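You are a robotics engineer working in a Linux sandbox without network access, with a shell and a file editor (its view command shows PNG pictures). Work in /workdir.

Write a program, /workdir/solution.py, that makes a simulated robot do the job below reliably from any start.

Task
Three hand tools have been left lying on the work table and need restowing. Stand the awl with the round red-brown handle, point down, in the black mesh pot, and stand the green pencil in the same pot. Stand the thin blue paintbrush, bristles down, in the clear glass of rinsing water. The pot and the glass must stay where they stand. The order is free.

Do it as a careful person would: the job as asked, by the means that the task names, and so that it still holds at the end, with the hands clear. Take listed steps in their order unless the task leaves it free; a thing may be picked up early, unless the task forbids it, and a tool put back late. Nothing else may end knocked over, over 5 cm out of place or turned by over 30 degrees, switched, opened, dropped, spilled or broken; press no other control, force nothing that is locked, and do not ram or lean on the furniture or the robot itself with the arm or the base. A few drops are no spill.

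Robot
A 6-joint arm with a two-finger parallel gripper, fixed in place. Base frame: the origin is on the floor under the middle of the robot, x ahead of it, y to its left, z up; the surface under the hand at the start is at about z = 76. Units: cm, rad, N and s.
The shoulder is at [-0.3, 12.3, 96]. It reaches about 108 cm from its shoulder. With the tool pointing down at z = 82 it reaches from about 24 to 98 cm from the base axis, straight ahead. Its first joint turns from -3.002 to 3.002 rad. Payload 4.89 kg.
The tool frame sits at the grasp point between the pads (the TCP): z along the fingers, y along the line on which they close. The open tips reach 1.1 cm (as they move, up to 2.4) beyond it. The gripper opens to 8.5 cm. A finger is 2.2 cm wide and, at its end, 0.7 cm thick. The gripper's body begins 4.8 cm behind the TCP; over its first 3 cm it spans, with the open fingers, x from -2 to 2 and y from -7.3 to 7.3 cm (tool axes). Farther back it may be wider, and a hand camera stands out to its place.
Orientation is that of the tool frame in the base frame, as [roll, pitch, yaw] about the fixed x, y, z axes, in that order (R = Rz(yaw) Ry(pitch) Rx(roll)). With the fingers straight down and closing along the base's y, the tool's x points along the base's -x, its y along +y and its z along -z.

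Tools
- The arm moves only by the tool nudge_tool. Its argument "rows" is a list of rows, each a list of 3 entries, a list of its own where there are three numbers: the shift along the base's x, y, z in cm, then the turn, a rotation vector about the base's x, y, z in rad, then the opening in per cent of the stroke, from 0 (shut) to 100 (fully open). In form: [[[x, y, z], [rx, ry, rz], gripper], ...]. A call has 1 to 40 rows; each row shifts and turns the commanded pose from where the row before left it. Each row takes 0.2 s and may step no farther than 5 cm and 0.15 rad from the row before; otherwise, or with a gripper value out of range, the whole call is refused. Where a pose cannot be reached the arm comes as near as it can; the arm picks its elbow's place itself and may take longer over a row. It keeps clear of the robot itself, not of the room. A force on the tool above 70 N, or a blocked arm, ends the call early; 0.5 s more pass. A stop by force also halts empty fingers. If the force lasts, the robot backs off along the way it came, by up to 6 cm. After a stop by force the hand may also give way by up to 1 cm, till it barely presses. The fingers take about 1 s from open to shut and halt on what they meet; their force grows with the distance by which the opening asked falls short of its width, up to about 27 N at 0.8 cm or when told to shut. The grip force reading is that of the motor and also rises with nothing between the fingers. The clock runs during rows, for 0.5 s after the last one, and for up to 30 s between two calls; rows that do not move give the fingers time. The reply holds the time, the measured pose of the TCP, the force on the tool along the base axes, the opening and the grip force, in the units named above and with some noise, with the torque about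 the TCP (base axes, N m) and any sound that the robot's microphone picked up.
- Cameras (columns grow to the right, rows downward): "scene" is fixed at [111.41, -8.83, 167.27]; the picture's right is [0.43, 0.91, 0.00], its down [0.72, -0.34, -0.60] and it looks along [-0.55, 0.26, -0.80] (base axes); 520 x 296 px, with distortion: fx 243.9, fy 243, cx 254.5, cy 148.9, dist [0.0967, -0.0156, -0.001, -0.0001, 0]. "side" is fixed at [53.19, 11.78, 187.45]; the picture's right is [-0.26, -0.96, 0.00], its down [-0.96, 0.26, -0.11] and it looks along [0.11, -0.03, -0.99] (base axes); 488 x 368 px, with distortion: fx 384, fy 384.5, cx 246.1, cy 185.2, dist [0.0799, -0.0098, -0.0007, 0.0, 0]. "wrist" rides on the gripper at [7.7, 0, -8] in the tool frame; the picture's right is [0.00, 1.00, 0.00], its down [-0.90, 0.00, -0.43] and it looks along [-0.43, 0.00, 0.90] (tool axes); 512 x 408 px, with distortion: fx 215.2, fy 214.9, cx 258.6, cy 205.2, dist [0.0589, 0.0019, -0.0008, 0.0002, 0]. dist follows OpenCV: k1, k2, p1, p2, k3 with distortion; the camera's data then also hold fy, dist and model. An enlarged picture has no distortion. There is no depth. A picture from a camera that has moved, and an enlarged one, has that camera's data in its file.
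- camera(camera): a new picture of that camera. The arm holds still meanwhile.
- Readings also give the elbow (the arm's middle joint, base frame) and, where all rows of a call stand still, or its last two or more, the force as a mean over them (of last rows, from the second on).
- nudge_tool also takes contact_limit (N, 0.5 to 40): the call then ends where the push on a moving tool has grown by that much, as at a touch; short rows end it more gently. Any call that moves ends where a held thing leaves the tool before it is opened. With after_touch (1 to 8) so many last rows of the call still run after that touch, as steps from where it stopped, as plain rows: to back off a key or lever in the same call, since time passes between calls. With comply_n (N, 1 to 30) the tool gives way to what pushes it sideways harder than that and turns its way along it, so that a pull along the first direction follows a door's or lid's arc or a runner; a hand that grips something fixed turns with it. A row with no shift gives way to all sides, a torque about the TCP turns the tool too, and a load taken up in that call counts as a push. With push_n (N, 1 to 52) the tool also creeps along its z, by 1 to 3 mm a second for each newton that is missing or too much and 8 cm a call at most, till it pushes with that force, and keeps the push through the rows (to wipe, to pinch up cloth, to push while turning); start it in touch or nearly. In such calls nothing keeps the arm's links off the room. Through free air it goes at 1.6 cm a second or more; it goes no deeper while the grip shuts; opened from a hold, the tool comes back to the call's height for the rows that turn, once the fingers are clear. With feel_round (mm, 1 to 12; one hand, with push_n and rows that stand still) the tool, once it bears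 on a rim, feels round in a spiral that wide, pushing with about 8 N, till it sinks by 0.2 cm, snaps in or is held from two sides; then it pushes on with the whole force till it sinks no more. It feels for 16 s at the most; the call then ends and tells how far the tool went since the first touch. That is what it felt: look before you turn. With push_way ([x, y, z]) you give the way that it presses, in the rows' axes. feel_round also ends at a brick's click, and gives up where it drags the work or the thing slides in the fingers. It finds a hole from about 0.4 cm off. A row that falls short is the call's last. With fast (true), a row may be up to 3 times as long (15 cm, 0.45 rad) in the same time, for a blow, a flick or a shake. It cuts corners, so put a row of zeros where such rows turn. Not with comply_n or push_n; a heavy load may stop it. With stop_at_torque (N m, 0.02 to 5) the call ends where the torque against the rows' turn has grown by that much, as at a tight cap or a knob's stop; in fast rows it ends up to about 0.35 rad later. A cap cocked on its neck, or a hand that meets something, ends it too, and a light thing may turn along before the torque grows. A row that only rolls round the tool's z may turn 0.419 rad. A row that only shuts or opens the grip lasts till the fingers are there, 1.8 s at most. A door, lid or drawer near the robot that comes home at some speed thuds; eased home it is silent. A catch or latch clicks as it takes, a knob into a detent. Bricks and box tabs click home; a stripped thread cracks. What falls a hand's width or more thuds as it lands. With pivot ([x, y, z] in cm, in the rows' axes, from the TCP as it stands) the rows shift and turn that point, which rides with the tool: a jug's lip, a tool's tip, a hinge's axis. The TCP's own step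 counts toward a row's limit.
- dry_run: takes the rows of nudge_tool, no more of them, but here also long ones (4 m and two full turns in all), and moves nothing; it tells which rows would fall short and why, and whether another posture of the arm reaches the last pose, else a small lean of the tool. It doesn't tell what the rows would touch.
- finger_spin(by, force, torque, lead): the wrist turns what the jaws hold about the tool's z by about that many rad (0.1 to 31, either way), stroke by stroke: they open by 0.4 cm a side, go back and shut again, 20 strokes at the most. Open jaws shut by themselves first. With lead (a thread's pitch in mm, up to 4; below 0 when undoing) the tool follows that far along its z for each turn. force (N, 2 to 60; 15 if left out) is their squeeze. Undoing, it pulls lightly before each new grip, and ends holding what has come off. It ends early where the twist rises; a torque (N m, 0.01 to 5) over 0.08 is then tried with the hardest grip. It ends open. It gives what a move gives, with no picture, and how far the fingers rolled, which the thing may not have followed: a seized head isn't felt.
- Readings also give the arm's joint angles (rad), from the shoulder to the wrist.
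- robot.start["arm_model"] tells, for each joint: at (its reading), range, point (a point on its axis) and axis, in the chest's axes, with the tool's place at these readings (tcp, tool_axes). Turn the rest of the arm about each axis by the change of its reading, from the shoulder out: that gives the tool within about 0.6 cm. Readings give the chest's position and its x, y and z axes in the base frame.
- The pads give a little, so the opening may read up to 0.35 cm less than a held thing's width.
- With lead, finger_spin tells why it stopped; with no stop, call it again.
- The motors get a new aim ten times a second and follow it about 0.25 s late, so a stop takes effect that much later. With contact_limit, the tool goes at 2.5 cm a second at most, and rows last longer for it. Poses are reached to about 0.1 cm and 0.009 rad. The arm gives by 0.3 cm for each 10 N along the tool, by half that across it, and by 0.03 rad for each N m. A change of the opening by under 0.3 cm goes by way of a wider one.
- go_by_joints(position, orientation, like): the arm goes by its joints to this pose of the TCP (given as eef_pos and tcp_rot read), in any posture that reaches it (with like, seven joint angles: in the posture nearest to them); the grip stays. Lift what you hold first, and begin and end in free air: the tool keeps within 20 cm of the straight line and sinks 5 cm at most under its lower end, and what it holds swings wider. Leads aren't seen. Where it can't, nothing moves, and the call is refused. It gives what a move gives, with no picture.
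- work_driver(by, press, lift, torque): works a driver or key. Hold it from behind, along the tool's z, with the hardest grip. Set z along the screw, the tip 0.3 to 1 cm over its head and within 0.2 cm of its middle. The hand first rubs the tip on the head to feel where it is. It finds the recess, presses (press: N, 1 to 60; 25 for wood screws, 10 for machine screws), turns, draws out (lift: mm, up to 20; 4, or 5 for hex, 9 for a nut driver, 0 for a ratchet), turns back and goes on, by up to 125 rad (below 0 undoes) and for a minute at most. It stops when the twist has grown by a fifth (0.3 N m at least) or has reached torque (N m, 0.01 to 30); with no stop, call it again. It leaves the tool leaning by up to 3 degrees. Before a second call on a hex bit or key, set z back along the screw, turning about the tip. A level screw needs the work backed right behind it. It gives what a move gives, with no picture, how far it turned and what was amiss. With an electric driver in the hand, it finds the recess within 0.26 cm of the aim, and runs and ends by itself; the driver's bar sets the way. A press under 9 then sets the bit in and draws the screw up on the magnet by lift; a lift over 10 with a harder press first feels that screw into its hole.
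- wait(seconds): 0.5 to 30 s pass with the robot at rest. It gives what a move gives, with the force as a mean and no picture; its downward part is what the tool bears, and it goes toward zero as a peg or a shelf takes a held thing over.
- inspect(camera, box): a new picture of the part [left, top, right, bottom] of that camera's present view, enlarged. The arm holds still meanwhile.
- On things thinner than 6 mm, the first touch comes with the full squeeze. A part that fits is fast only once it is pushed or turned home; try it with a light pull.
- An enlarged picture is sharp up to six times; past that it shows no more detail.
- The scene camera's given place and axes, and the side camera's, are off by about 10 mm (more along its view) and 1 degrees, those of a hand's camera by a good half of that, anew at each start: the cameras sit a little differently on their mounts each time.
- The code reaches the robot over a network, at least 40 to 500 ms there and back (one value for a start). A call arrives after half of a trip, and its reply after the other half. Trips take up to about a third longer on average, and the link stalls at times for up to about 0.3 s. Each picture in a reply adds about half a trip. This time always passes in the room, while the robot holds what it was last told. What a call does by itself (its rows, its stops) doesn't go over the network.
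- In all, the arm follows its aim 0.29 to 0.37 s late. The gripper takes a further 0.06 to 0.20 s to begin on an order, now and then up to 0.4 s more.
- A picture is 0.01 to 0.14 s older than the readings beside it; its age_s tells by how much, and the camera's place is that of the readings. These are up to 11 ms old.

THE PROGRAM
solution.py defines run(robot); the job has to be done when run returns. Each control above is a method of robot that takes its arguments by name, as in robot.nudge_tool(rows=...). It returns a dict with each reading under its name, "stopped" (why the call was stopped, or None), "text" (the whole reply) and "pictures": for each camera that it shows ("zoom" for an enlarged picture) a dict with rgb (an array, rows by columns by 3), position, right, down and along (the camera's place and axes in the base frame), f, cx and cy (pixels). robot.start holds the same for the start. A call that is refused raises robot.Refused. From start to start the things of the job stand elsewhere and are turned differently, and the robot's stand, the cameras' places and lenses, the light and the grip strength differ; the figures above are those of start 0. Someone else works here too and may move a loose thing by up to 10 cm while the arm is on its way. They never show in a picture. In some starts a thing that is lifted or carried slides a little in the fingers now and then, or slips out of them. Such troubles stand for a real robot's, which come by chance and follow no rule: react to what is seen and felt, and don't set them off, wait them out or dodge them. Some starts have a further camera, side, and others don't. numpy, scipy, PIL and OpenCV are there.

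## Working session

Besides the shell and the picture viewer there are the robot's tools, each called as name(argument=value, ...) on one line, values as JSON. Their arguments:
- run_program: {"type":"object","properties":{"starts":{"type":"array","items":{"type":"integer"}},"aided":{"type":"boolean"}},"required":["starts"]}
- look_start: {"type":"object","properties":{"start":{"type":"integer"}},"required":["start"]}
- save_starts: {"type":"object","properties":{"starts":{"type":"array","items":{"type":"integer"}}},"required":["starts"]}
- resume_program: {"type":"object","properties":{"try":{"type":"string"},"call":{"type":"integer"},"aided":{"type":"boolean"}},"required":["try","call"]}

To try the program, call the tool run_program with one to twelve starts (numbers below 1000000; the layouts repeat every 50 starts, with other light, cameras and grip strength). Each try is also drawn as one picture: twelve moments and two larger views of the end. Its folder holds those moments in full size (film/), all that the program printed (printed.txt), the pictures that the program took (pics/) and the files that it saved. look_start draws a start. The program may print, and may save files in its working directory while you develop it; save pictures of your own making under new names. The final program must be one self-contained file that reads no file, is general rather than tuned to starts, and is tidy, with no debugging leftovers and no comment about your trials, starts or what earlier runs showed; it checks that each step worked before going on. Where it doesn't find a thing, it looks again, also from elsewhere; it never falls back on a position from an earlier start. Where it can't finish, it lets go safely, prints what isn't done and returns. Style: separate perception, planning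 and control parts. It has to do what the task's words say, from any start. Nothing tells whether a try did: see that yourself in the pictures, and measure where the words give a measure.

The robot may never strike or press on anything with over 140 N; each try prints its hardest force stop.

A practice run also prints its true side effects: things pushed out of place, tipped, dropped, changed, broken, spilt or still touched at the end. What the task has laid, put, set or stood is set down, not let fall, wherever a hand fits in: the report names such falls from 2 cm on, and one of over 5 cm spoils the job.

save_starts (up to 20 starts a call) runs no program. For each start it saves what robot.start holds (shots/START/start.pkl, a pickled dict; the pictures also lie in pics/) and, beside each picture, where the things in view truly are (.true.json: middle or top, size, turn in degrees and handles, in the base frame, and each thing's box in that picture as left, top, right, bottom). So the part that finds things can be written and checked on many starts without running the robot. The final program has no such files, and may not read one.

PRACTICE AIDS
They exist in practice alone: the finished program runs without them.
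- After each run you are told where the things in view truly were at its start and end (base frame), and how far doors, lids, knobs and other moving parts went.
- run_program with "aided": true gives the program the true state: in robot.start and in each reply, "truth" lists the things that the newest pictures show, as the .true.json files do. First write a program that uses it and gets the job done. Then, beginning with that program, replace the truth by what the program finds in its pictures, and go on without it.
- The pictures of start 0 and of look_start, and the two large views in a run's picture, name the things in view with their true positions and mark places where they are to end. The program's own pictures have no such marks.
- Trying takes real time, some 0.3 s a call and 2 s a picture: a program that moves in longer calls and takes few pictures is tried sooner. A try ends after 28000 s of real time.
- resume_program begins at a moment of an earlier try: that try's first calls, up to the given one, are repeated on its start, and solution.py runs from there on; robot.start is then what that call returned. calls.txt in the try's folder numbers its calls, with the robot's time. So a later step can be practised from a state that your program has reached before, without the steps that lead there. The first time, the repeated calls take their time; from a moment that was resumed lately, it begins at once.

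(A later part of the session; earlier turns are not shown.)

```bash
cd /workdir; ls; ls dev; ls runs; cat dev/p0_head.py
```

```text
dev
pics
runs
shots
solution.py
start0
base.py
caltest.py
cmp.py
lib.py
m1.png
m2.png
mont.py
mounts.pkl
p0_head.py
p1a_view.py
p1b_vessel.py
p2_plan.py
p3_ctrl.py
plantest.py
show.py
summ.py
t_aided.py
t_slip.py
t_slip2.py
tile.py
vestest.py
002_start0
003_start0
004_start1
005_start0
005_start10
005_start11
005_start15
005_start2
005_start3
005_start4
005_start5
005_start6
005_start7
005_start8
005_start9
006_start0
007_start10
007_start11
007_start15
007_start19
007_start2
007_start3
007_start4
007_start5
007_start6
007_start7
007_start8
007_start9
008_start5
008_start7
009_start5
009_start57
009_start7
"""Stand the pencil and the awl in the mesh pot, and the paintbrush in the rinsing glass.

Lengths are in cm and angles in rad, in the robot's base frame unless a name says otherwise.
Parts: things and geometry, perception, planning, control, and the job that ties them together.
"""
from dataclasses import dataclass, field, replace
from itertools import combinations, product

import cv2
import numpy as np
from scipy import ndimage
from scipy.optimize import least_squares
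from scipy.spatial.transform import Rotation

# ======================================================================================
# Things and geometry
# ======================================================================================

UP = np.array([0.0, 0.0, 1.0])
NOMINAL_TABLE = 76.0


@dataclass(frozen=True)
class VesselKind:
    name: str
    radius: float         # outside, at the rim
    bore: float           # inside, at the rim
    floor_radius: float   # inside, at the floor
    floor: float          # height of the inner floor
    height: float


@dataclass(frozen=True)
class ToolKind:
    name: str
    vessel: VesselKind
    outline: tuple        # (distance from the tip, radius) pairs
    grips: tuple          # distances from the tip at which it may be held, best first
    opening: float        # finger gap for reaching round it
    finger_height: float  # of the finger tips over the table when they shut
    either_end: bool = False

    @property
    def length(self):
        return self.outline[-1][0]

    def radius(self, station):
        return np.interp(station, *zip(*self.outline))


POT = VesselKind("mesh pot", 4.0, 3.65, 3.6, 0.45, 9.8)
GLASS = VesselKind("glass", 3.95, 3.65, 3.1, 1.1, 9.2)
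PENCIL = ToolKind("pencil", POT, ((0, 0.38), (17.2, 0.38)), (13.0, 12.0, 14.0), 3.0, 0.06, True)
AWL = ToolKind("awl", POT, ((0, 0.05), (7.6, 0.25), (7.8, 0.6), (9.6, 0.65), (12.0, 1.3),
                            (14.3, 1.68), (15.8, 1.4), (16.7, 0.5)), (14.2,), 5.4, 0.75)
BRUSH = ToolKind("paintbrush", GLASS, ((0, 0.15), (2, 0.42), (6, 0.38), (9, 0.47), (13, 0.42),
                                       (22.5, 0.15)), (12.0, 11.2, 13.0), 3.0, 0.06)
TOOLS = (PENCIL, BRUSH, AWL)


def unit(v):
    return v / np.linalg.norm(v, axis=-1, keepdims=True)


def heading(azimuth):
    return np.array([np.cos(azimuth), np.sin(azimuth), 0.0])


def turn(rotvec):
    return Rotation.from_rotvec(rotvec).as_matrix()


def rotvec(matrix):
    return Rotation.from_matrix(matrix).as_rotvec()


@dataclass
class Pose:
    pos: np.ndarray
    rot: np.ndarray

    def apply(self, points):
        return np.asarray(points) @ self.rot.T + self.pos

    def inverse(self):
        return Pose(-self.rot.T @ self.pos, self.rot.T)

    def shifted(self, shift):
        return Pose(self.pos + shift, self.rot)


def hand_axes(azimuth, tilt=0.0):
    """Tool axes with the camera toward the azimuth and the fingers tilted from plumb that way."""
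    z = np.sin(tilt) * heading(azimuth) - np.cos(tilt) * UP
    x = np.cos(tilt) * heading(azimuth) + np.sin(tilt) * UP
    return np.column_stack([x, np.cross(z, x), z])


@dataclass
class Rod:
    """Where a tool is: its tip, and the unit vector from there to its other end."""
    kind: ToolKind
    tip: np.ndarray
    axis: np.ndarray

    def at(self, station):
        return self.tip + np.multiply.outer(station, self.axis)

    @property
    def middle(self):
        return self.at(self.kind.length / 2)

    def reversed(self):
        return Rod(self.kind, self.at(self.kind.length), -self.axis)

    def swung(self, station, angle):
        axis = turn(angle * UP) @ self.axis
        return Rod(self.kind, self.at(station) - station * axis, axis)

    def moved(self, pose):
        return Rod(self.kind, pose.apply(self.tip), pose.rot @ self.axis)

    def spheres(self):
        stations = np.linspace(0, self.kind.length, 24)
        return np.column_stack([self.at(stations), self.kind.radius(stations)])


@dataclass
class World:
    """What is known of the table: vessels by their foot's middle, tools lying and standing."""
    table: float = NOMINAL_TABLE
    vessels: dict = field(default_factory=dict)
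    lying: dict = field(default_factory=dict)
    standing: dict = field(default_factory=dict)


STROKE = 8.5
PAD_HALF_WIDTH = 1.1


def finger_reach(width):
    """How far the finger tips stand beyond the TCP at this opening."""
    return np.interp(width, (0.0, 3.0, 5.1, 7.0, STROKE), (2.4, 2.35, 2.1, 1.65, 1.1))


def hand_spheres(width):
    """The hand as spheres (x, y, z, radius) in the tool frame: finger ends, and the rest."""
    pad, end = width / 2 + 0.35, finger_reach(width) - 0.45
    fingers = [(x, side * pad, z, 0.55) for side in (-1, 1) for x in (-0.65, 0.65)
               for z in (end, end - 1.2, end - 2.4)]
    body = [(0, side * y, z, r) for side in (-1, 1) for y, z, r in
            ((pad + 0.9, end - 3.8, 1.5), (pad / 2 + 3.2, -3.6, 1.6), (5.0, -6.0, 1.9), (2.0, -6.0, 2.2))]
    body += [(0, 0, z, 4.6) for z in (-10, -13.5, -17, -20.5, -24, -27)]
    body += [(8.4, 0, -9.4, 2.8), (5.5, 0, -11.5, 2.0)]
    return np.array(fingers), np.array(body)


class Setback(Exception):
    """A step did not work; the job recovers and tries again."""
```

```bash
cd /workdir; cat dev/p1a_view.py dev/p1b_vessel.py
```

```text
# ======================================================================================
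# Perception: pictures and the hand camera's mount
# ======================================================================================

@dataclass
class Patch:
    """A level rectangle of the room, as a raster with x along its columns and y along its rows."""
    low: np.ndarray
    high: np.ndarray
    step: float

    @staticmethod
    def about(point, reach, step):
        return Patch(point[:2] - reach, point[:2] + reach, step)

    def points(self, height):
        x, y = np.meshgrid(*(np.arange(a, b, self.step, dtype=np.float32) for a, b in zip(self.low, self.high)))
        return np.dstack([x, y, np.full_like(x, height)])

    def place(self, cells, height):
        xy = self.low + self.step * np.asarray(cells, float)
        return np.concatenate([xy, np.full(xy.shape[:-1] + (1,), height)], axis=-1)


class View:
    """One picture of the hand camera. The mount is its true place relative to the reported one."""

    def __init__(self, picture, hand, width, mount):
        self.rgb = np.asarray(picture["rgb"], np.float32)
        axes = np.column_stack([picture["right"], picture["down"], picture["along"]])
        self.reported = Pose(np.asarray(picture["position"], float), Rotation.from_matrix(axes).as_matrix())
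        self.focal = np.array([picture["f"], picture.get("fy", picture["f"])])
        self.centre = np.array([picture["cx"], picture["cy"]])
        self.distortion = np.asarray(picture.get("dist", np.zeros(5)), float)
        self.hand, self.width = hand, width
        self.set_mount(mount)

    def set_mount(self, mount):
        self.camera = self.camera_with(mount)
        self.free = self._free_of_hand()

    def camera_with(self, mount):
        return Pose(self.reported.apply(mount[:3]), self.reported.rot @ turn(mount[3:]))

    def _free_of_hand(self):
        """1 where the picture shows the room, 0 where the fingers may be in the way."""
        free = np.ones(self.rgb.shape[:2], np.uint8)
        inner, end = self.width / 2 - 0.1, finger_reach(self.width) + 0.2
        for side in (-1, 1):
            pad = [(x, y, z) for x in (-1.3, 1.3) for y in (inner, inner + 1.7) for z in (end, end - 4.2)]
            link = [(x, y, z) for x in (-2.2, 2.2) for y, z in
                    ((inner, end - 3.6), (inner + 3.6, end - 3.4), (7.5, -5.5), (min(inner, 1.0), -5.5))]
            palm = [(x, y, z) for x in (-3.0, 3.0) for y in (0, 7.5) for z in (-4.7, -6.0)]
            for part in (pad, link, palm):
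                corners = self.project(self.hand.apply(np.array(part) * (1, side, 1)), limit=False)
                cv2.fillConvexPoly(free, cv2.convexHull(corners.astype(np.int32)), 0)
        return free.astype(np.float32)

    def project(self, points, limit=True):
        """Pixels of the points; those far outside the view are sent off the picture."""
        local = (points - self.camera.pos) @ self.camera.rot
        depth = np.maximum(local[..., 2], 0.5)
        x, y = local[..., 0] / depth, local[..., 1] / depth
        square = np.minimum(x * x + y * y, 3.0)
        k1, k2, p1, p2, k3 = self.distortion
        radial = 1 + square * (k1 + square * (k2 + square * k3))
        pixels = np.stack([x * radial + 2 * p1 * x * y + p2 * (square + 2 * x * x),
                           y * radial + 2 * p2 * x * y + p1 * (square + 2 * y * y)], axis=-1)
        pixels = pixels * self.focal + self.centre
        if limit:
            pixels[(square >= 3.0) | (local[..., 2] < 0.5)] = -100
        return pixels.astype(np.float32)

    @staticmethod
    def read(image, pixels):
        """The image at these pixels (an array of rows by columns by 2), 0 outside it."""
        return cv2.remap(image, pixels, None, cv2.INTER_LINEAR)

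    def level_picture(self, patch, height, image):
        """The image as it would lie on the patch at this height, and where that is valid."""
        points = patch.points(height)
        pixels = self.project(points)
        rays = points - self.camera.pos
        steep = -rays[..., 2] > 0.45 * np.linalg.norm(rays, axis=-1)
        return self.read(image, pixels), (self.read(self.free, pixels) > 0.99) & steep

    def shade(self):
        """Brightness on a scale on which contrast does not depend on the light."""
        return np.log(self.rgb.mean(axis=2) + 12)


def blur(image, sigma):
    return cv2.GaussianBlur(image, (0, 0), sigma)


def match_patterns(views, patch, height, reach):
    """Spots of the level surface seen in two views: (view, view, place by one, place by the other)."""
    half, search = 12, int(reach / patch.step) + 1
    flat = []
    for view in views:
        image, valid = view.level_picture(patch, height, view.rgb.mean(axis=2))
        valid = cv2.erode(valid.astype(np.uint8), np.ones((2 * half + 7,) * 2, np.uint8),
                          borderValue=0, borderType=cv2.BORDER_CONSTANT)
        detail = blur(image, 0.9) - blur(image, 5)
        corners = cv2.goodFeaturesToTrack(np.clip(detail, -25, 25), 260, 0.02, 12, mask=valid, blockSize=9)
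        flat.append((detail, valid, [] if corners is None else corners[:, 0].astype(int)))
    matches = []
    for a, b in combinations(range(len(views)), 2):
        for x, y in flat[a][2]:
            span = half + search
            window = flat[b][0][max(y - span, 0):y + span + 1, max(x - span, 0):x + span + 1]
            if not flat[b][1][y, x] or window.shape != (2 * span + 1,) * 2:
                continue
            fit = cv2.matchTemplate(window, flat[a][0][y - half:y + half + 1, x - half:x + half + 1],
                                    cv2.TM_CCOEFF_NORMED)
            _, best, _, (u, v) = cv2.minMaxLoc(fit)
            if best < 0.7 or not (0 < u < 2 * search and 0 < v < 2 * search):
                continue
            shift = np.array([u, v]) - search + [parabola_peak(fit[v, u - 1:u + 2]), parabola_peak(fit[v - 1:v + 2, u])]
            fit[max(v - 3, 0):v + 4, max(u - 3, 0):u + 4] = 0
            if fit.max() < best - 0.08:
                matches.append((a, b, patch.place((x, y), height), patch.place(shift + (x, y), height)))
    return matches


def parabola_peak(three):
    return 0.5 * (three[0] - three[2]) / min(three[0] - 2 * three[1] + three[2], -1e-9)


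def calibrate(views, patch, table):
    """Find the camera's mount and the height of the work surface that make the views agree.

    Returns them with the spots that agree, which are thereby known to lie on the table.
    """
    state, agreed = np.r_[np.zeros(6), table], np.zeros((0, 3))
    prior, spread = state.copy(), np.array([1, 1, 1, 0.02, 0.02, 0.02, 1.5])
    for reach, scale in ((3.6, 0.5), (1.2, 0.15), (0.7, 0.08)):
        matches = match_patterns(views, patch, state[6], reach)
        if len(matches) < 15:
            break
        index = np.array([match[:2] for match in matches])
        rays = np.array([[(place - views[i].camera.pos) @ views[i].camera.rot
                          for i, place in zip(match[:2], match[2:])] for match in matches])

        def places(guess):
            cameras = [view.camera_with(guess[:6]) for view in views]
            origin = np.array([camera.pos for camera in cameras])[index]
            way = np.einsum("mkij,mkj->mki", np.array([camera.rot for camera in cameras])[index], rays)
            return origin + way * ((guess[6] - origin[..., 2]) / way[..., 2])[..., None]

        def misfit(guess):
            return np.r_[np.diff(places(guess)[..., :2], axis=1).ravel(), 0.3 * scale * (guess - prior) / spread]

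        state = least_squares(misfit, state, loss="cauchy", f_scale=scale, x_scale=spread).x
        seen = places(state)
        agreed = seen[np.linalg.norm(seen[:, 0] - seen[:, 1], axis=1) < 0.15, 0]
        for view in views:
            view.set_mount(state[:6])
    return state[:6], state[6], agreed


# ======================================================================================
# Perception: the pot and the glass
# ======================================================================================

RIM_RADIUS, RIM_HALF_WIDTH = 3.83, 0.22


def ring_fit(view, patch, height):
    """For each middle on the patch: how well edges follow a rim there, and the share of it in view."""
    image, valid = view.level_picture(patch, height, view.shade())
    image = blur(image, 0.7)
    slope = cv2.Sobel(image, cv2.CV_32F, 1, 0) + 1j * cv2.Sobel(image, cv2.CV_32F, 0, 1)
    valid = cv2.erode(valid.astype(np.float32), np.ones((5, 5), np.uint8))
    edges = valid * slope ** 2 / (np.abs(slope) ** 2 + 0.15 ** 2)
    span = np.arange(-int(4.4 / patch.step), int(4.4 / patch.step) + 1) * patch.step
    offset = span[None, :] + 1j * span[:, None]
    band = np.clip(1.5 - np.abs(np.abs(offset) - RIM_RADIUS) / (RIM_HALF_WIDTH + patch.step / 2), 0, 1)
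    band /= band.sum()
    ring = band * np.exp(2j * np.angle(offset))

    def correlate(image, kernel):
        return cv2.filter2D(image.astype(np.float32), -1, kernel, borderType=cv2.BORDER_CONSTANT)

    return correlate(edges.real, ring.real) + correlate(edges.imag, ring.imag), correlate(valid, band)


def find_rims(views, patch, height, doubt, count=1):
    """The likeliest rims at this height, as (score, middle). Doubt counts against thin evidence."""
    fits, shares = zip(*(ring_fit(view, patch, height) for view in views))
    score = np.sum(fits, axis=0) / (np.sum(shares, axis=0) + doubt)
    rims = []
    for _ in range(count):
        _, best, _, (x, y) = cv2.minMaxLoc(score[1:-1, 1:-1])
        near = score[y:y + 3, x:x + 3]
        cell = np.array([x + 1, y + 1]) + np.clip([parabola_peak(near[1]), parabola_peak(near[:, 1])], -0.5, 0.5)
        rims.append((best, patch.place(cell, height)))
        cv2.circle(score, (x + 1, y + 1), int(5 / patch.step), 0, -1)
    return rims


def mesh_texture(view, foot):
    """Fine contrast on the wall of the vessel at this place: high for mesh, low for glass."""
    angle, height = np.meshgrid(np.linspace(0, 2 * np.pi, 480), np.linspace(3.0, 8.4, 60))
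    wall = foot + np.dstack([3.7 * np.cos(angle), 3.7 * np.sin(angle), height])
    pixels = view.project(wall)
    shade = view.shade()
    fine = blur(np.abs(shade - blur(shade, 3.0)), 3.0)
    valid = view.read(view.free, pixels) > 0.99
    return float(np.percentile(view.read(fine, pixels)[valid], 30)) if valid.any() else 0.0
```

```bash
cd /workdir; cat dev/p2_plan.py dev/p3_ctrl.py
```

```text
# ======================================================================================
# Planning
# ======================================================================================

def placed(spheres, pose):
    return np.column_stack([pose.apply(spheres[:, :3]), spheres[:, 3]])


def sphere_gap(some, others):
    distance = np.linalg.norm(some[:, None, :3] - others[None, :, :3], axis=2)
    return (distance - some[:, None, 3] - others[None, :, 3]).min()


def vessel_gap(spheres, kind, foot):
    out = np.linalg.norm(spheres[:, :2] - foot[:2], axis=1) - kind.radius
    over = spheres[:, 2] - foot[2] - kind.height
    distance = np.hypot(np.maximum(out, 0), np.maximum(over, 0)) + np.minimum(np.maximum(out, over), 0)
    return (distance - spheres[:, 3]).min()


class Kinematics:
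    """Closed-form kinematics of the arm in its starting posture (elbow up, wrist outward)."""

    def __init__(self, start):
        model = start["arm_model"]
        point = np.array(model["point"]) + start["chest position"]
        tcp = np.array(model["tcp"]) + start["chest position"]
        across = np.array(model["axis"][1])

        def in_plane(v):
            return np.linalg.norm(v - (v @ across) * across)

        self.base = point[0]
        self.offset = (point[5] - point[0]) @ across
        self.upper, self.fore = in_plane(point[3] - point[1]), in_plane(point[4] - point[3])
        self.wrist = abs((point[6] - point[5]) @ model["axis"][5])
        self.hand = abs((tcp - point[5]) @ model["axis"][6])
        self.low, self.high = np.delete(np.array(model["range"]), 2, axis=0).T
        self.low[2], self.low[4], self.high[4] = 0.2, 0.4, np.pi - 0.4   # off the singular postures

    @staticmethod
    def _plane(base_angle):
        out = heading(base_angle)
        return np.array([-out[1], out[0], 0.0]), lambda a: np.sin(a) * out + np.cos(a) * UP

    def joints(self, pose):
        """Joint angles that give the pose, or None where there are none within the limits."""
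        x, _, z = pose.rot.T
        centre = pose.pos - self.hand * z - self.base
        distance = np.hypot(*centre[:2])
        if distance < self.offset + 8:
            return None
        base = np.arctan2(centre[1], centre[0]) - np.arcsin(self.offset / distance)
        across, along = self._plane(base)
        link = np.arctan2(z @ heading(base), z[2]) % (2 * np.pi) - np.pi / 2
        target = centre - self.wrist * along(link)
        out, up = target @ heading(base), target[2]
        cosine = (out ** 2 + up ** 2 - self.upper ** 2 - self.fore ** 2) / (2 * self.upper * self.fore)
        if abs(cosine) > 1:
            return None
        elbow = np.arccos(cosine)
        shoulder = np.arctan2(out, up) - np.arctan2(self.fore * np.sin(elbow), self.upper + self.fore * cosine)
        roll = np.arctan2(pose.rot[:, 1] @ along(link), -x @ along(link))
        q = np.array([base, shoulder, elbow, shoulder + elbow - link + np.pi / 2,
                      np.arccos(np.clip(z @ across, -1, 1)), roll])
        return q if self.margin(q) > 0 else None

    def margin(self, q):
        return min((q - self.low).min(), (self.high - q).min())

    def axes(self, q):
        """Tool axes at these joint angles."""
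        across, along = self._plane(q[0])
        link = q[1] + q[2] - q[3] + np.pi / 2
        z = np.sin(q[4]) * along(link + np.pi / 2) + np.cos(q[4]) * across
        x = turn(z * q[5]) @ -along(link)
        return np.column_stack([x, np.cross(z, x), z])

    def spheres(self, q):
        """Forearm and wrist as spheres."""
        across, along = self._plane(q[0])
        link = along(q[1] + q[2] - q[3] + np.pi / 2)
        elbow = self.base + self.upper * along(q[1])
        first = elbow + self.fore * along(q[1] + q[2])
        second = first + self.offset * across
        points = [first + (elbow - first) * t for t in (0.15, 0.3, 0.45, 0.6)]
        points += [first + across * t for t in (-2, 3, 8)] + [second + link * t for t in (-2, 3, 8)]
        return np.column_stack([points, np.full(len(points), 5.2)])


@dataclass
class Grasp:
    pose: Pose
    held: Rod       # the tool in the tool frame
    hover: Pose     # above the pose, for a last look
    lifted: Pose
    cost: float


@dataclass
class Stand:
    view: Pose      # the camera sees the tool and the whole vessel
    entry: Pose     # tip over the vessel's mouth
    inside: Pose    # tip just under the rim
    final: Pose     # tip on the floor, shaft nearly on the rim
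    away: Pose      # fingers drawn back from the tool
    cost: float


class Planner:
    def __init__(self, kinematics, world):
        self.arm, self.world = kinematics, world

    def gap(self, spheres, ignore=()):
        """Least distance from the spheres to the vessels and to the tools that stand in them."""
        gaps = [vessel_gap(spheres, kind, foot) for kind, foot in self.world.vessels.items()
                if kind not in ignore]
        gaps += [sphere_gap(spheres, rod.spheres()) for kind, rod in self.world.standing.items()
                 if kind not in ignore]
        return min(gaps, default=np.inf)

    def clearance(self, pose, width):
        """Room round the hand and the arm at a pose; minus infinity if it is out of reach."""
        q = self.arm.joints(pose)
        if q is None:
            return -np.inf
        fingers, body = hand_spheres(width)
        bulk = np.vstack([placed(body, pose), self.arm.spheres(q)])
        over_table = (bulk[:, 2] - bulk[:, 3]).min() - self.world.table
        return min(self.gap(np.vstack([bulk, placed(fingers, pose)])), over_table + 1.0)

    def strain(self, pose, q_now):
        """Cost of a pose: far from the present joint angles, or near their limits."""
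        q = self.arm.joints(pose)
        return 0.15 * np.abs(q - q_now).sum() + 6 * max(0.0, 0.3 - self.arm.margin(q))

    # ---- free moves

    def route(self, start, q_start, goal, width, held=None):
        """Poses from start to goal, arched as high as is needed to clear everything."""
        q_goal = self.arm.joints(goal)
        if q_goal is None:
            raise Setback("the goal of a move is out of reach")
        count = int(max(np.linalg.norm(goal.pos - start.pos) / 3, np.abs(q_goal - q_start).sum() / 0.15, 1)) + 1
        shares = np.linspace(0, 1, count + 1)[1:]
        axes = [self.arm.axes(q_start + (q_goal - q_start) * t) for t in shares]

        def room(pose):
            gap = self.clearance(pose, width)
            if held is not None:
                spheres = held.moved(pose).spheres()
                gap = min(gap, self.gap(spheres), (spheres[:, 2] - spheres[:, 3]).min() - self.world.table - 1.5)
            return gap

        wanted = min(2.5, room(goal) - 0.1, max(room(start), 0.6) - 0.1)
        inward = unit((self.arm.base - (start.pos + goal.pos) / 2) * (1, 1, 0))
        for rise, pull in sorted(product((0, 3, 6, 10, 15, 21), (0, 5, 11, 18)), key=sum):
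            arch = rise * UP + pull * inward
            poses = [Pose(start.pos + (goal.pos - start.pos) * t + arch * min(1, 4 * t, 4 - 4 * t), rot)
                     for t, rot in zip(shares, axes)]
            if all(room(pose) >= wanted for pose in poses):
                rolls = [q_start[5]] + [self.arm.joints(pose)[5] for pose in poses]
                if np.abs(np.diff(rolls)).max() < 1:
                    return poses[:-1] + [goal]
        raise Setback("no clear way for a move")

    # ---- looking

    def viewpoint(self, target, distance, azimuth, lean):
        """The hand pose that shows the target over the fingers, from so far off and off plumb."""
        rot = hand_axes(azimuth, lean)
        return Pose(target - rot @ (np.array([7.7, 0, -8]) + distance * np.array([-0.15, 0, 0.99])), rot)

    def survey(self, q_now, wide=False):
        """Viewpoints over the ground that the arm can reach, turned and leaning differently."""
        poses = []
        for index, (bearing, distance, twist, lean) in enumerate((
                (-22, 70, -30, 14), (-16, 86, 60, 0), (3, 80, 120, 14), (22, 80, 30, -8),
                (44, 62, -40, 8), (46, 46, -120, 16), (20, 50, -60, -6), (0, 58, 30, 18))):
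            target = self.arm.base * (1, 1, 0) + distance * heading(np.radians(bearing)) + self.world.table * UP
            pose = self.viewpoint(target, 45, np.radians(bearing + 180 + twist), np.radians(lean))
            nearer = (pose.shifted(-pull * heading(np.radians(bearing))) for pull in range(0, 30, 3))
            poses += [p for p in nearer if self.clearance(p.shifted(3 * UP), STROKE) > 2][:1]
        first = min(range(len(poses)), key=lambda i: np.abs(self.arm.joints(poses[i]) - q_now)[:3].sum())
        return poses[first:] + poses[:first]

    # ---- picking up

    def grasp_pose(self, rod, station, tilt, roll):
        """The hand leans along the lying tool, camera on the tip's side, pads low about it."""
        kind = rod.kind
        ahead = unit(-rod.axis * (1, 1, 0))
        rot = turn(ahead * roll) @ hand_axes(np.arctan2(ahead[1], ahead[0]), tilt)
        x, _, z = rot.T
        grip = rod.at(station)
        lowest = self.world.table + kind.finger_height + abs(np.sin(roll)) * (kind.opening / 2 + 0.7)
        depth = max(grip[2] - lowest, 0.2) / np.cos(roll)
        bite = min(depth / max(np.tan(tilt), 1e-3), 2 * PAD_HALF_WIDTH) - depth * np.tan(tilt)
        corner = grip - ahead * bite / 2 - depth * (turn(ahead * roll) @ UP)
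        return Pose(corner + PAD_HALF_WIDTH * x - finger_reach(2 * kind.radius(station)) * z, rot)

    def grasps(self, lying, q_now):
        """Ways to pick up a lying tool, best first."""
        kind = lying.kind
        others = [rod.spheres() for rod in self.world.lying.values() if rod.kind is not kind]
        fingers, _ = hand_spheres(kind.opening)
        rods = (lying, lying.reversed()) if kind.either_end else (lying,)
        rolls = (0, 8, -8, 16, -16) if kind.radius(kind.grips[0]) > 1 else (0,)
        found = []
        for rod, (rank, station), tilt, roll, swing in product(
                rods, enumerate(kind.grips), (40, 48, 32, 22, 10, 0), rolls, (0, 9, -9)):
            rod = rod.swung(station, np.radians(swing))   # the shutting pads will turn it so
            pose = self.grasp_pose(rod, station, np.radians(tilt), np.radians(roll))
            hover, lifted = pose.shifted(5 * UP), pose.shifted(7 * UP)
            room = min(self.clearance(p, kind.opening) for p in (pose, hover, lifted))
            beside = min((sphere_gap(placed(fingers, pose), other) for other in others), default=np.inf)
            if room < 0.6:
                continue
            cost = (abs(tilt - 40) / 15 + abs(roll) / 8 + abs(swing) / 6 + 0.3 * rank + 1.5 * max(0.0, 2.5 - room)
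                    + 3 * max(0.0, 0.6 - beside) + self.strain(pose, q_now))
            found.append(Grasp(pose, rod.moved(pose.inverse()), hover, lifted, cost))
        return sorted(found, key=lambda grasp: grasp.cost)

    # ---- standing up

    def leaning(self, kind, azimuth, offset):
        """The tool much as it will rest: tip near one wall, shaft near the rim opposite."""
        vessel = kind.vessel
        out, side = heading(azimuth), heading(azimuth + np.pi / 2)
        foot = self.world.vessels[vessel] + offset * side
        depth = vessel.height - vessel.floor
        low = np.sqrt((vessel.floor_radius - kind.radius(0.5) - 0.8) ** 2 - offset ** 2)
        high = np.sqrt((vessel.bore - 1.15 * kind.radius(1.15 * depth) - 0.45) ** 2 - offset ** 2)
        return Rod(kind, foot + vessel.floor * UP - low * out, unit((low + high) * out + depth * UP))

    def resting(self, kind, azimuth):
        """Where a tool comes to rest that was let go leaning toward the azimuth."""
        vessel = kind.vessel
        depth = vessel.height - vessel.floor
        low, high = vessel.floor_radius - kind.radius(0), vessel.bore - 1.2 * kind.radius(1.2 * depth)
        return Rod(kind, self.world.vessels[vessel] + vessel.floor * UP - low * heading(azimuth),
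                   unit((low + high) * heading(azimuth) + depth * UP))

    def stand(self, held, azimuth, offset, roll):
        """Hand poses that bring the held tool to lean toward the azimuth."""
        vessel = held.kind.vessel
        rod = self.leaning(held.kind, azimuth, offset)
        side = turn(rod.axis * roll) @ heading(azimuth + np.pi / 2)
        held_side = unit(np.array([0, 1, 0]) - held.axis[1] * held.axis)
        rot = (np.column_stack([rod.axis, side, np.cross(rod.axis, side)])
               @ np.column_stack([held.axis, held_side, np.cross(held.axis, held_side)]).T)
        final = Pose(rod.tip - rot @ held.tip, rot)
        mouth = self.world.vessels[vessel] + offset * heading(azimuth + np.pi / 2) + vessel.height * UP
        entry, inside = (final.shifted(mouth + rise * UP - rod.tip) for rise in (3.5, -1.5))
        return Stand(entry.shifted(UP - 4 * heading(azimuth)), entry, inside, final, final.shifted(-5 * rot[:, 2] + 2 * UP), 0.0)

    def stands(self, held, width, q_now):
        """Ways to stand the held tool in its vessel, best first, with their parameters."""
        vessel = held.kind.vessel
        shared = any(kind.vessel is vessel for kind in self.world.standing)
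        found = []
        for azimuth, offset, roll in product(np.radians(np.arange(0, 360, 15)),
                                             (-1.6, 1.6) if shared else (0.0,),
                                             np.radians((0, 25, -25, 55, -55))):
            way = self.stand(held, azimuth, offset, roll)
            room = min(self.clearance(way.final, width + 2), self.clearance(way.entry, width))
            if room < 0.4 or self.clearance(way.away, width + 2) < 0.4:
                continue
            passing = min(self.gap(held.moved(pose).spheres(), ignore=(vessel,))
                          for pose in (way.entry, way.inside, way.final,
                                       way.final.shifted((way.inside.pos - way.final.pos) / 2)))
            way.cost = (abs(roll) + 1.5 * max(0.0, 1.6 - room) + 5 * max(0.0, 0.9 - passing)
                        + self.strain(way.final, q_now) + self.strain(way.entry, q_now))
            found.append((way.cost, azimuth, offset, roll))
        return [entry[1:] for entry in sorted(found)]


# ======================================================================================
# Control
# ======================================================================================

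MAX_ROWS, ROW_SHIFT, ROW_TURN = 40, 4.0, 0.13


class Hand:
    """Moves the arm and the fingers, and keeps the newest readings."""

    def __init__(self, robot):
        self.robot, self.reading = robot, robot.start
        self.opening = float(np.clip(100 * robot.start["width"] / STROKE, 0, 100))

    @property
    def pose(self):
        return Pose(np.array(self.reading["eef_pos"]),
                    Rotation.from_euler("xyz", self.reading["tcp_rot"]).as_matrix())

    @property
    def joints(self):
        return np.delete(self.reading["joint angles"], 2)

    @property
    def width(self):
        return self.reading["width"]

    def _rows(self, poses, step):
        rows, last = [], self.pose
        for pose in poses:
            shift, twist = pose.pos - last.pos, rotvec(pose.rot @ last.rot.T)
            count = int(max(np.linalg.norm(shift) / step, np.linalg.norm(twist) / ROW_TURN)) + 1
            rows += [[(shift / count).tolist(), (twist / count).tolist(), self.opening]] * count
            last = pose
        return rows

    def can_follow(self, poses):
        """Whether the robot's own check finds every pose within reach."""
        rows = self._rows(poses, ROW_SHIFT)
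        if len(rows) > MAX_ROWS:
            rows = self._rows(poses[len(poses) % 2 == 0::2], ROW_SHIFT)
        return "would fall short" not in self.robot.dry_run(rows=rows[:MAX_ROWS])

    def follow(self, poses, step=ROW_SHIFT, **options):
        """Go through the poses; returns why the arm stopped early, or None."""
        rows = self._rows(poses, step)
        for first in range(0, len(rows), MAX_ROWS):
            self.reading = self.robot.nudge_tool(rows=rows[first:first + MAX_ROWS], **options)
            if self.reading["stopped"]:
                return self.reading["stopped"]
        return None

    def go(self, poses, step=ROW_SHIFT):
        """A move through free air, which has to arrive."""
        stopped = self.follow(poses, step)
        miss = np.linalg.norm(self.pose.pos - poses[-1].pos)
        if stopped or miss > 1.0 or np.linalg.norm(rotvec(self.pose.rot @ poses[-1].rot.T)) > 0.06:
            raise Setback(f"a move did not arrive ({stopped or 'it fell short'})")

    def feel(self, poses, force, step=0.5):
        """A slow move that ends at a touch; tells whether there was one."""
        return self.follow(poses, step, contact_limit=force) is not None

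    def set_width(self, width):
        self.opening = float(np.clip(100 * width / STROKE, 0, 100))
        self.reading = self.robot.nudge_tool(rows=[[[0, 0, 0], [0, 0, 0], self.opening]])

    def rest(self, seconds=0.5):
        self.reading = self.robot.wait(seconds=seconds)
```

```bash
cd /workdir; cat dev/t_aided.py dev/lib.py dev/show.py dev/plantest.py
```

```text
import pickle
NAMES={'pencil':PENCIL,'awl':AWL,'art brush':BRUSH}
def true_rod(t):
    k=NAMES[t['name']]; y=np.radians(t['yaw']); p=np.radians(6 if k is AWL else 0)
    d=np.cos(p)*heading(y)-np.sin(p)*UP
    return Rod(k,np.array(t['centre'])+d*k.length/2,-d)
def run(robot):
    hand=Hand(robot); W=World(); K=Kinematics(robot.start); P=Planner(K,W); log=[]; out=open('out.txt','w')
    def pr(*a): print(*a,file=out,flush=True)
    def look(tag,cam='wrist',zoom=None,rad=7):
        r=robot.camera(camera=cam); log.append((tag,r,hand.reading))
        if zoom is not None:
            p=r['pictures']['wrist']; v=zoom-p['position']; z=v@p['along']
            u=p['cx']+p['f']*v@p['right']/z; w=p['cy']+p['f']*v@p['down']/z; h=rad*p['f']/z
            log.append((tag+' zoom',robot.inspect(camera='wrist',box=[int(max(0,u-h)),int(max(0,w-h)),int(min(512,u+h)),int(min(408,w+h))]),hand.reading))
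        for t in r['truth']:
            if t['name'] in NAMES or t['name'] in('tool pot','rinsing glass'):
                if (tag.split()[0] in t['name'] and not tag.endswith(('hover','low'))) or tag=='end after': pr('   ',tag,t['name'],t['centre'],t['yaw'],t['tilt'])
        update(r['truth'])
    def update(T):
        for t in T:
            if t['name']=='tool pot': W.vessels[POT]=np.array(t['centre'][:2]+[76.])
            if t['name']=='rinsing glass': W.vessels[GLASS]=np.array(t['centre'][:2]+[76.])
            if t['name'] in NAMES and t['centre'][2]<77.5: W.lying[NAMES[t['name']]]=true_rod(t)
    def travel(goal,held=None):
        path=P.route(hand.pose,hand.joints,goal,hand.width,held)
        if not hand.can_follow(path): pr('CANNOT')
        hand.go(path)
    update(robot.start['truth'])
    for p in P.survey(hand.joints):
        travel(p); look('survey')
    for v in (POT,GLASS):
        f=W.vessels[v]; b=np.arctan2(f[1],f[0]-6); n=0
        for tw,lean in ((0.5,-0.4),(-0.9,-0.3),(0,-0.6),(1.5,0),(0,0)):
            p=P.viewpoint(f+6*UP,30,b+np.pi+tw,lean)
            if P.clearance(p,8.5)>2 and n<2: travel(p); look('close '+v.name,zoom=f+6*UP); n+=1
    for k in TOOLS:
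      try:
        nm=[n for n in NAMES if NAMES[n] is k][0].split()[-1]
        hand.set_width(k.opening)
        for i in range(4):
            was=W.lying[k]
            g=P.grasps(W.lying[k],hand.joints)[0]
            travel(g.hover); look(nm+' hover')
            if np.linalg.norm(was.tip-W.lying[k].tip)>0.3: pr('MOVED at hover'); continue
            hand.go([g.pose.shifted(1.2*UP)])
            if k is AWL: t=hand.feel([g.pose],4)
            else:
                t=hand.feel([g.pose.shifted(-0.5*UP)],3,0.25)
                pr('touch',t,(hand.pose.pos-g.pose.pos).round(2))
                hand.go([hand.pose.shifted(0.08*UP)])
            look(nm+' low')
            if np.linalg.norm(was.tip-W.lying[k].tip)<0.3: break
            pr('MOVED at low'); hand.go([g.hover])
        rod=W.lying.pop(k)
        hand.set_width(0); pr('grip',hand.width,hand.reading['gripper_force'])
        held=g.held.moved(g.pose).moved(hand.pose.inverse())
        hand.go([g.lifted],2); look(nm+' lifted'); W.lying.pop(k,None); pr('  expect',held.moved(hand.pose).middle.round(1),hand.width)
        par=P.stands(held,hand.width,hand.joints)
        w=P.stand(held,*par[0])
        travel(w.view,held); look(nm+' view',zoom=W.vessels[k.vessel]+9*UP); pr('  expect',held.moved(hand.pose).middle.round(1),np.degrees(np.arcsin(held.moved(hand.pose).axis[2])).round(),hand.width)
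        w=P.stand(held,*par[0]); pr('par',np.round(par[0],2),'vessel',W.vessels[k.vessel])
        hand.go([w.entry])
        t=hand.feel([w.inside,w.final.shifted(1.0*UP)],3); pr('in',t)
        t=hand.feel([w.final.shifted(-1.5*UP)],2.5,0.25); pr('floor',t,(hand.pose.pos-w.final.pos).round(2))
        look(nm+' down'); W.standing[k]=P.resting(k,par[0][0])
        hand.set_width(hand.width+2); hand.rest(1)
        hand.go([w.away],2); hand.go([w.away.shifted(4*UP)]); look(nm+' after',zoom=W.vessels[k.vessel]+9*UP,rad=10)
      except Setback as e:
        pr('SETBACK',e,hand.width); hand.rest(2); look(nm+' after','scene'); hand.go([hand.pose.shifted(5*UP)])
    hand.rest(3); look('end after','scene')
    pickle.dump(log,open('log.pkl','wb'))
import sys,pickle,numpy as np,cv2,time,types,glob
def load(parts):
    m=types.ModuleType('S'); sys.modules['S']=m
    exec(compile(''.join(open(f'/workdir/dev/{p}').read() for p in parts),'S','exec'),m.__dict__); return m
def views(S,run,mount=np.zeros(6)):
    out=[]
    for tag,r,st in pickle.load(open(f'/workdir/runs/{run}/log.pkl','rb')):
        p=r['pictures'].get('wrist') or r['pictures'].get('zoom')
        if p is None: continue
        pose=S.Pose(np.array(st['eef_pos']),S.Rotation.from_euler('xyz',st['tcp_rot']).as_matrix())
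        v=S.View(p,pose,st['width'],mount); v.tag=tag; v.truth={t['name']:t for t in r.get('truth',[])}; out.append(v)
    return out
RUNS=['006_start0']+[f'007_start{s}' for s in (2,3,4,5,6,7,8,9,10,11,15,19)]
import sys,pickle,cv2,numpy as np
# usage: show.py out ncol scale run:tag ...
out=sys.argv[1]; n=int(sys.argv[2]); sc=float(sys.argv[3]); ims=[]
for a in sys.argv[4:]:
    run,tags=a.split(':'); L=pickle.load(open(f'runs/{run}/log.pkl','rb'))
    for tag,r,st in L:
        if tag in tags.split(','):
            p=list(r['pictures'].values())[0]; im=cv2.resize(np.ascontiguousarray(p['rgb'][:,:,::-1]),None,fx=sc,fy=sc,interpolation=cv2.INTER_AREA)
            cv2.putText(im,run[4:]+' '+tag,(5,14),0,0.45,(0,255,255),1); ims.append(im)
H=max(i.shape[0] for i in ims);W=max(i.shape[1] for i in ims)
ims=[np.pad(i,((0,H-i.shape[0]),(0,W-i.shape[1]),(0,0))) for i in ims]
while len(ims)%n: ims.append(ims[0]*0)
cv2.imwrite(out,np.vstack([np.hstack(ims[i:i+n]) for i in range(0,len(ims),n)]))
import pickle,time,numpy as np,json,glob,sys
sys.path.insert(0,'.')
import solution as S
NAMES={'pencil':S.PENCIL,'awl':S.AWL,'art brush':S.BRUSH}
def true_rod(t):
    k=NAMES[t['name']]; y=np.radians(t['yaw']); p=np.radians(t['tilt'])
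    d=np.cos(p)*S.heading(y)-np.sin(p)*S.UP
    return S.Rod(k,np.array(t['centre'])+d*k.length/2,-d)
for s in range(20):
    d=pickle.load(open(f'shots/{s}/start.pkl','rb'))
    K=S.Kinematics(d); W=S.World(); P=S.Planner(K,W)
    class Rb: start=d
    h=S.Hand(Rb)
    q=K.joints(h.pose)
    for f in glob.glob(f'shots/{s}/pics/*.true.json'):
        for t in json.load(open(f))['things']:
            if t['name']=='tool pot': W.vessels[S.POT]=np.array(t['centre'][:2]+[76.])
            if t['name']=='rinsing glass': W.vessels[S.GLASS]=np.array(t['centre'][:2]+[76.])
            if t['name'] in NAMES: W.lying[NAMES[t['name']]]=true_rod(t)
    out=[]; pose=h.pose
    for k in S.TOOLS:
      try:
        t0=time.time()
        G=P.grasps(W.lying[k],q)
        if not G: out.append('NOGRASP'); continue
        g=G[0]; W.lying.pop(k)
        r=P.route(pose,q,g.hover,3)
        q=K.joints(g.lifted)
        par=P.stands(g.held,2*k.radius(k.grips[0]),q); w=P.stand(g.held,*par[0])
        r=P.route(g.lifted,q,w.entry,1,g.held)
        out.append(f"{k.name[:3]} c{g.cost:.1f} t{np.degrees(np.arccos(-g.pose.rot[2,2])):.0f} n{len(par)} {np.round(par[0],1)} t{np.degrees(np.arccos(-w.final.rot[2,2])):.0f} cl{P.clearance(w.final,3):.1f} z{max(p.pos[2] for p in r):.0f}")
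        W.standing[k]=g.held.moved(w.final); pose=w.away; q=K.joints(pose)
      except S.Setback as e: out.append(f'{k.name} {e}')
    print(s,' | '.join(out))
```

```bash
cd /workdir; python dev/show.py dev/m1.png 4 0.85 007_start2:survey; python dev/show.py dev/m2.png 4 0.85 "007_start2:pencil hover,pencil low,pencil lifted,pencil view,brush hover,brush low,brush lifted,brush view,awl hover,awl low,awl lifted,awl view"
```

```text
(no output)
```

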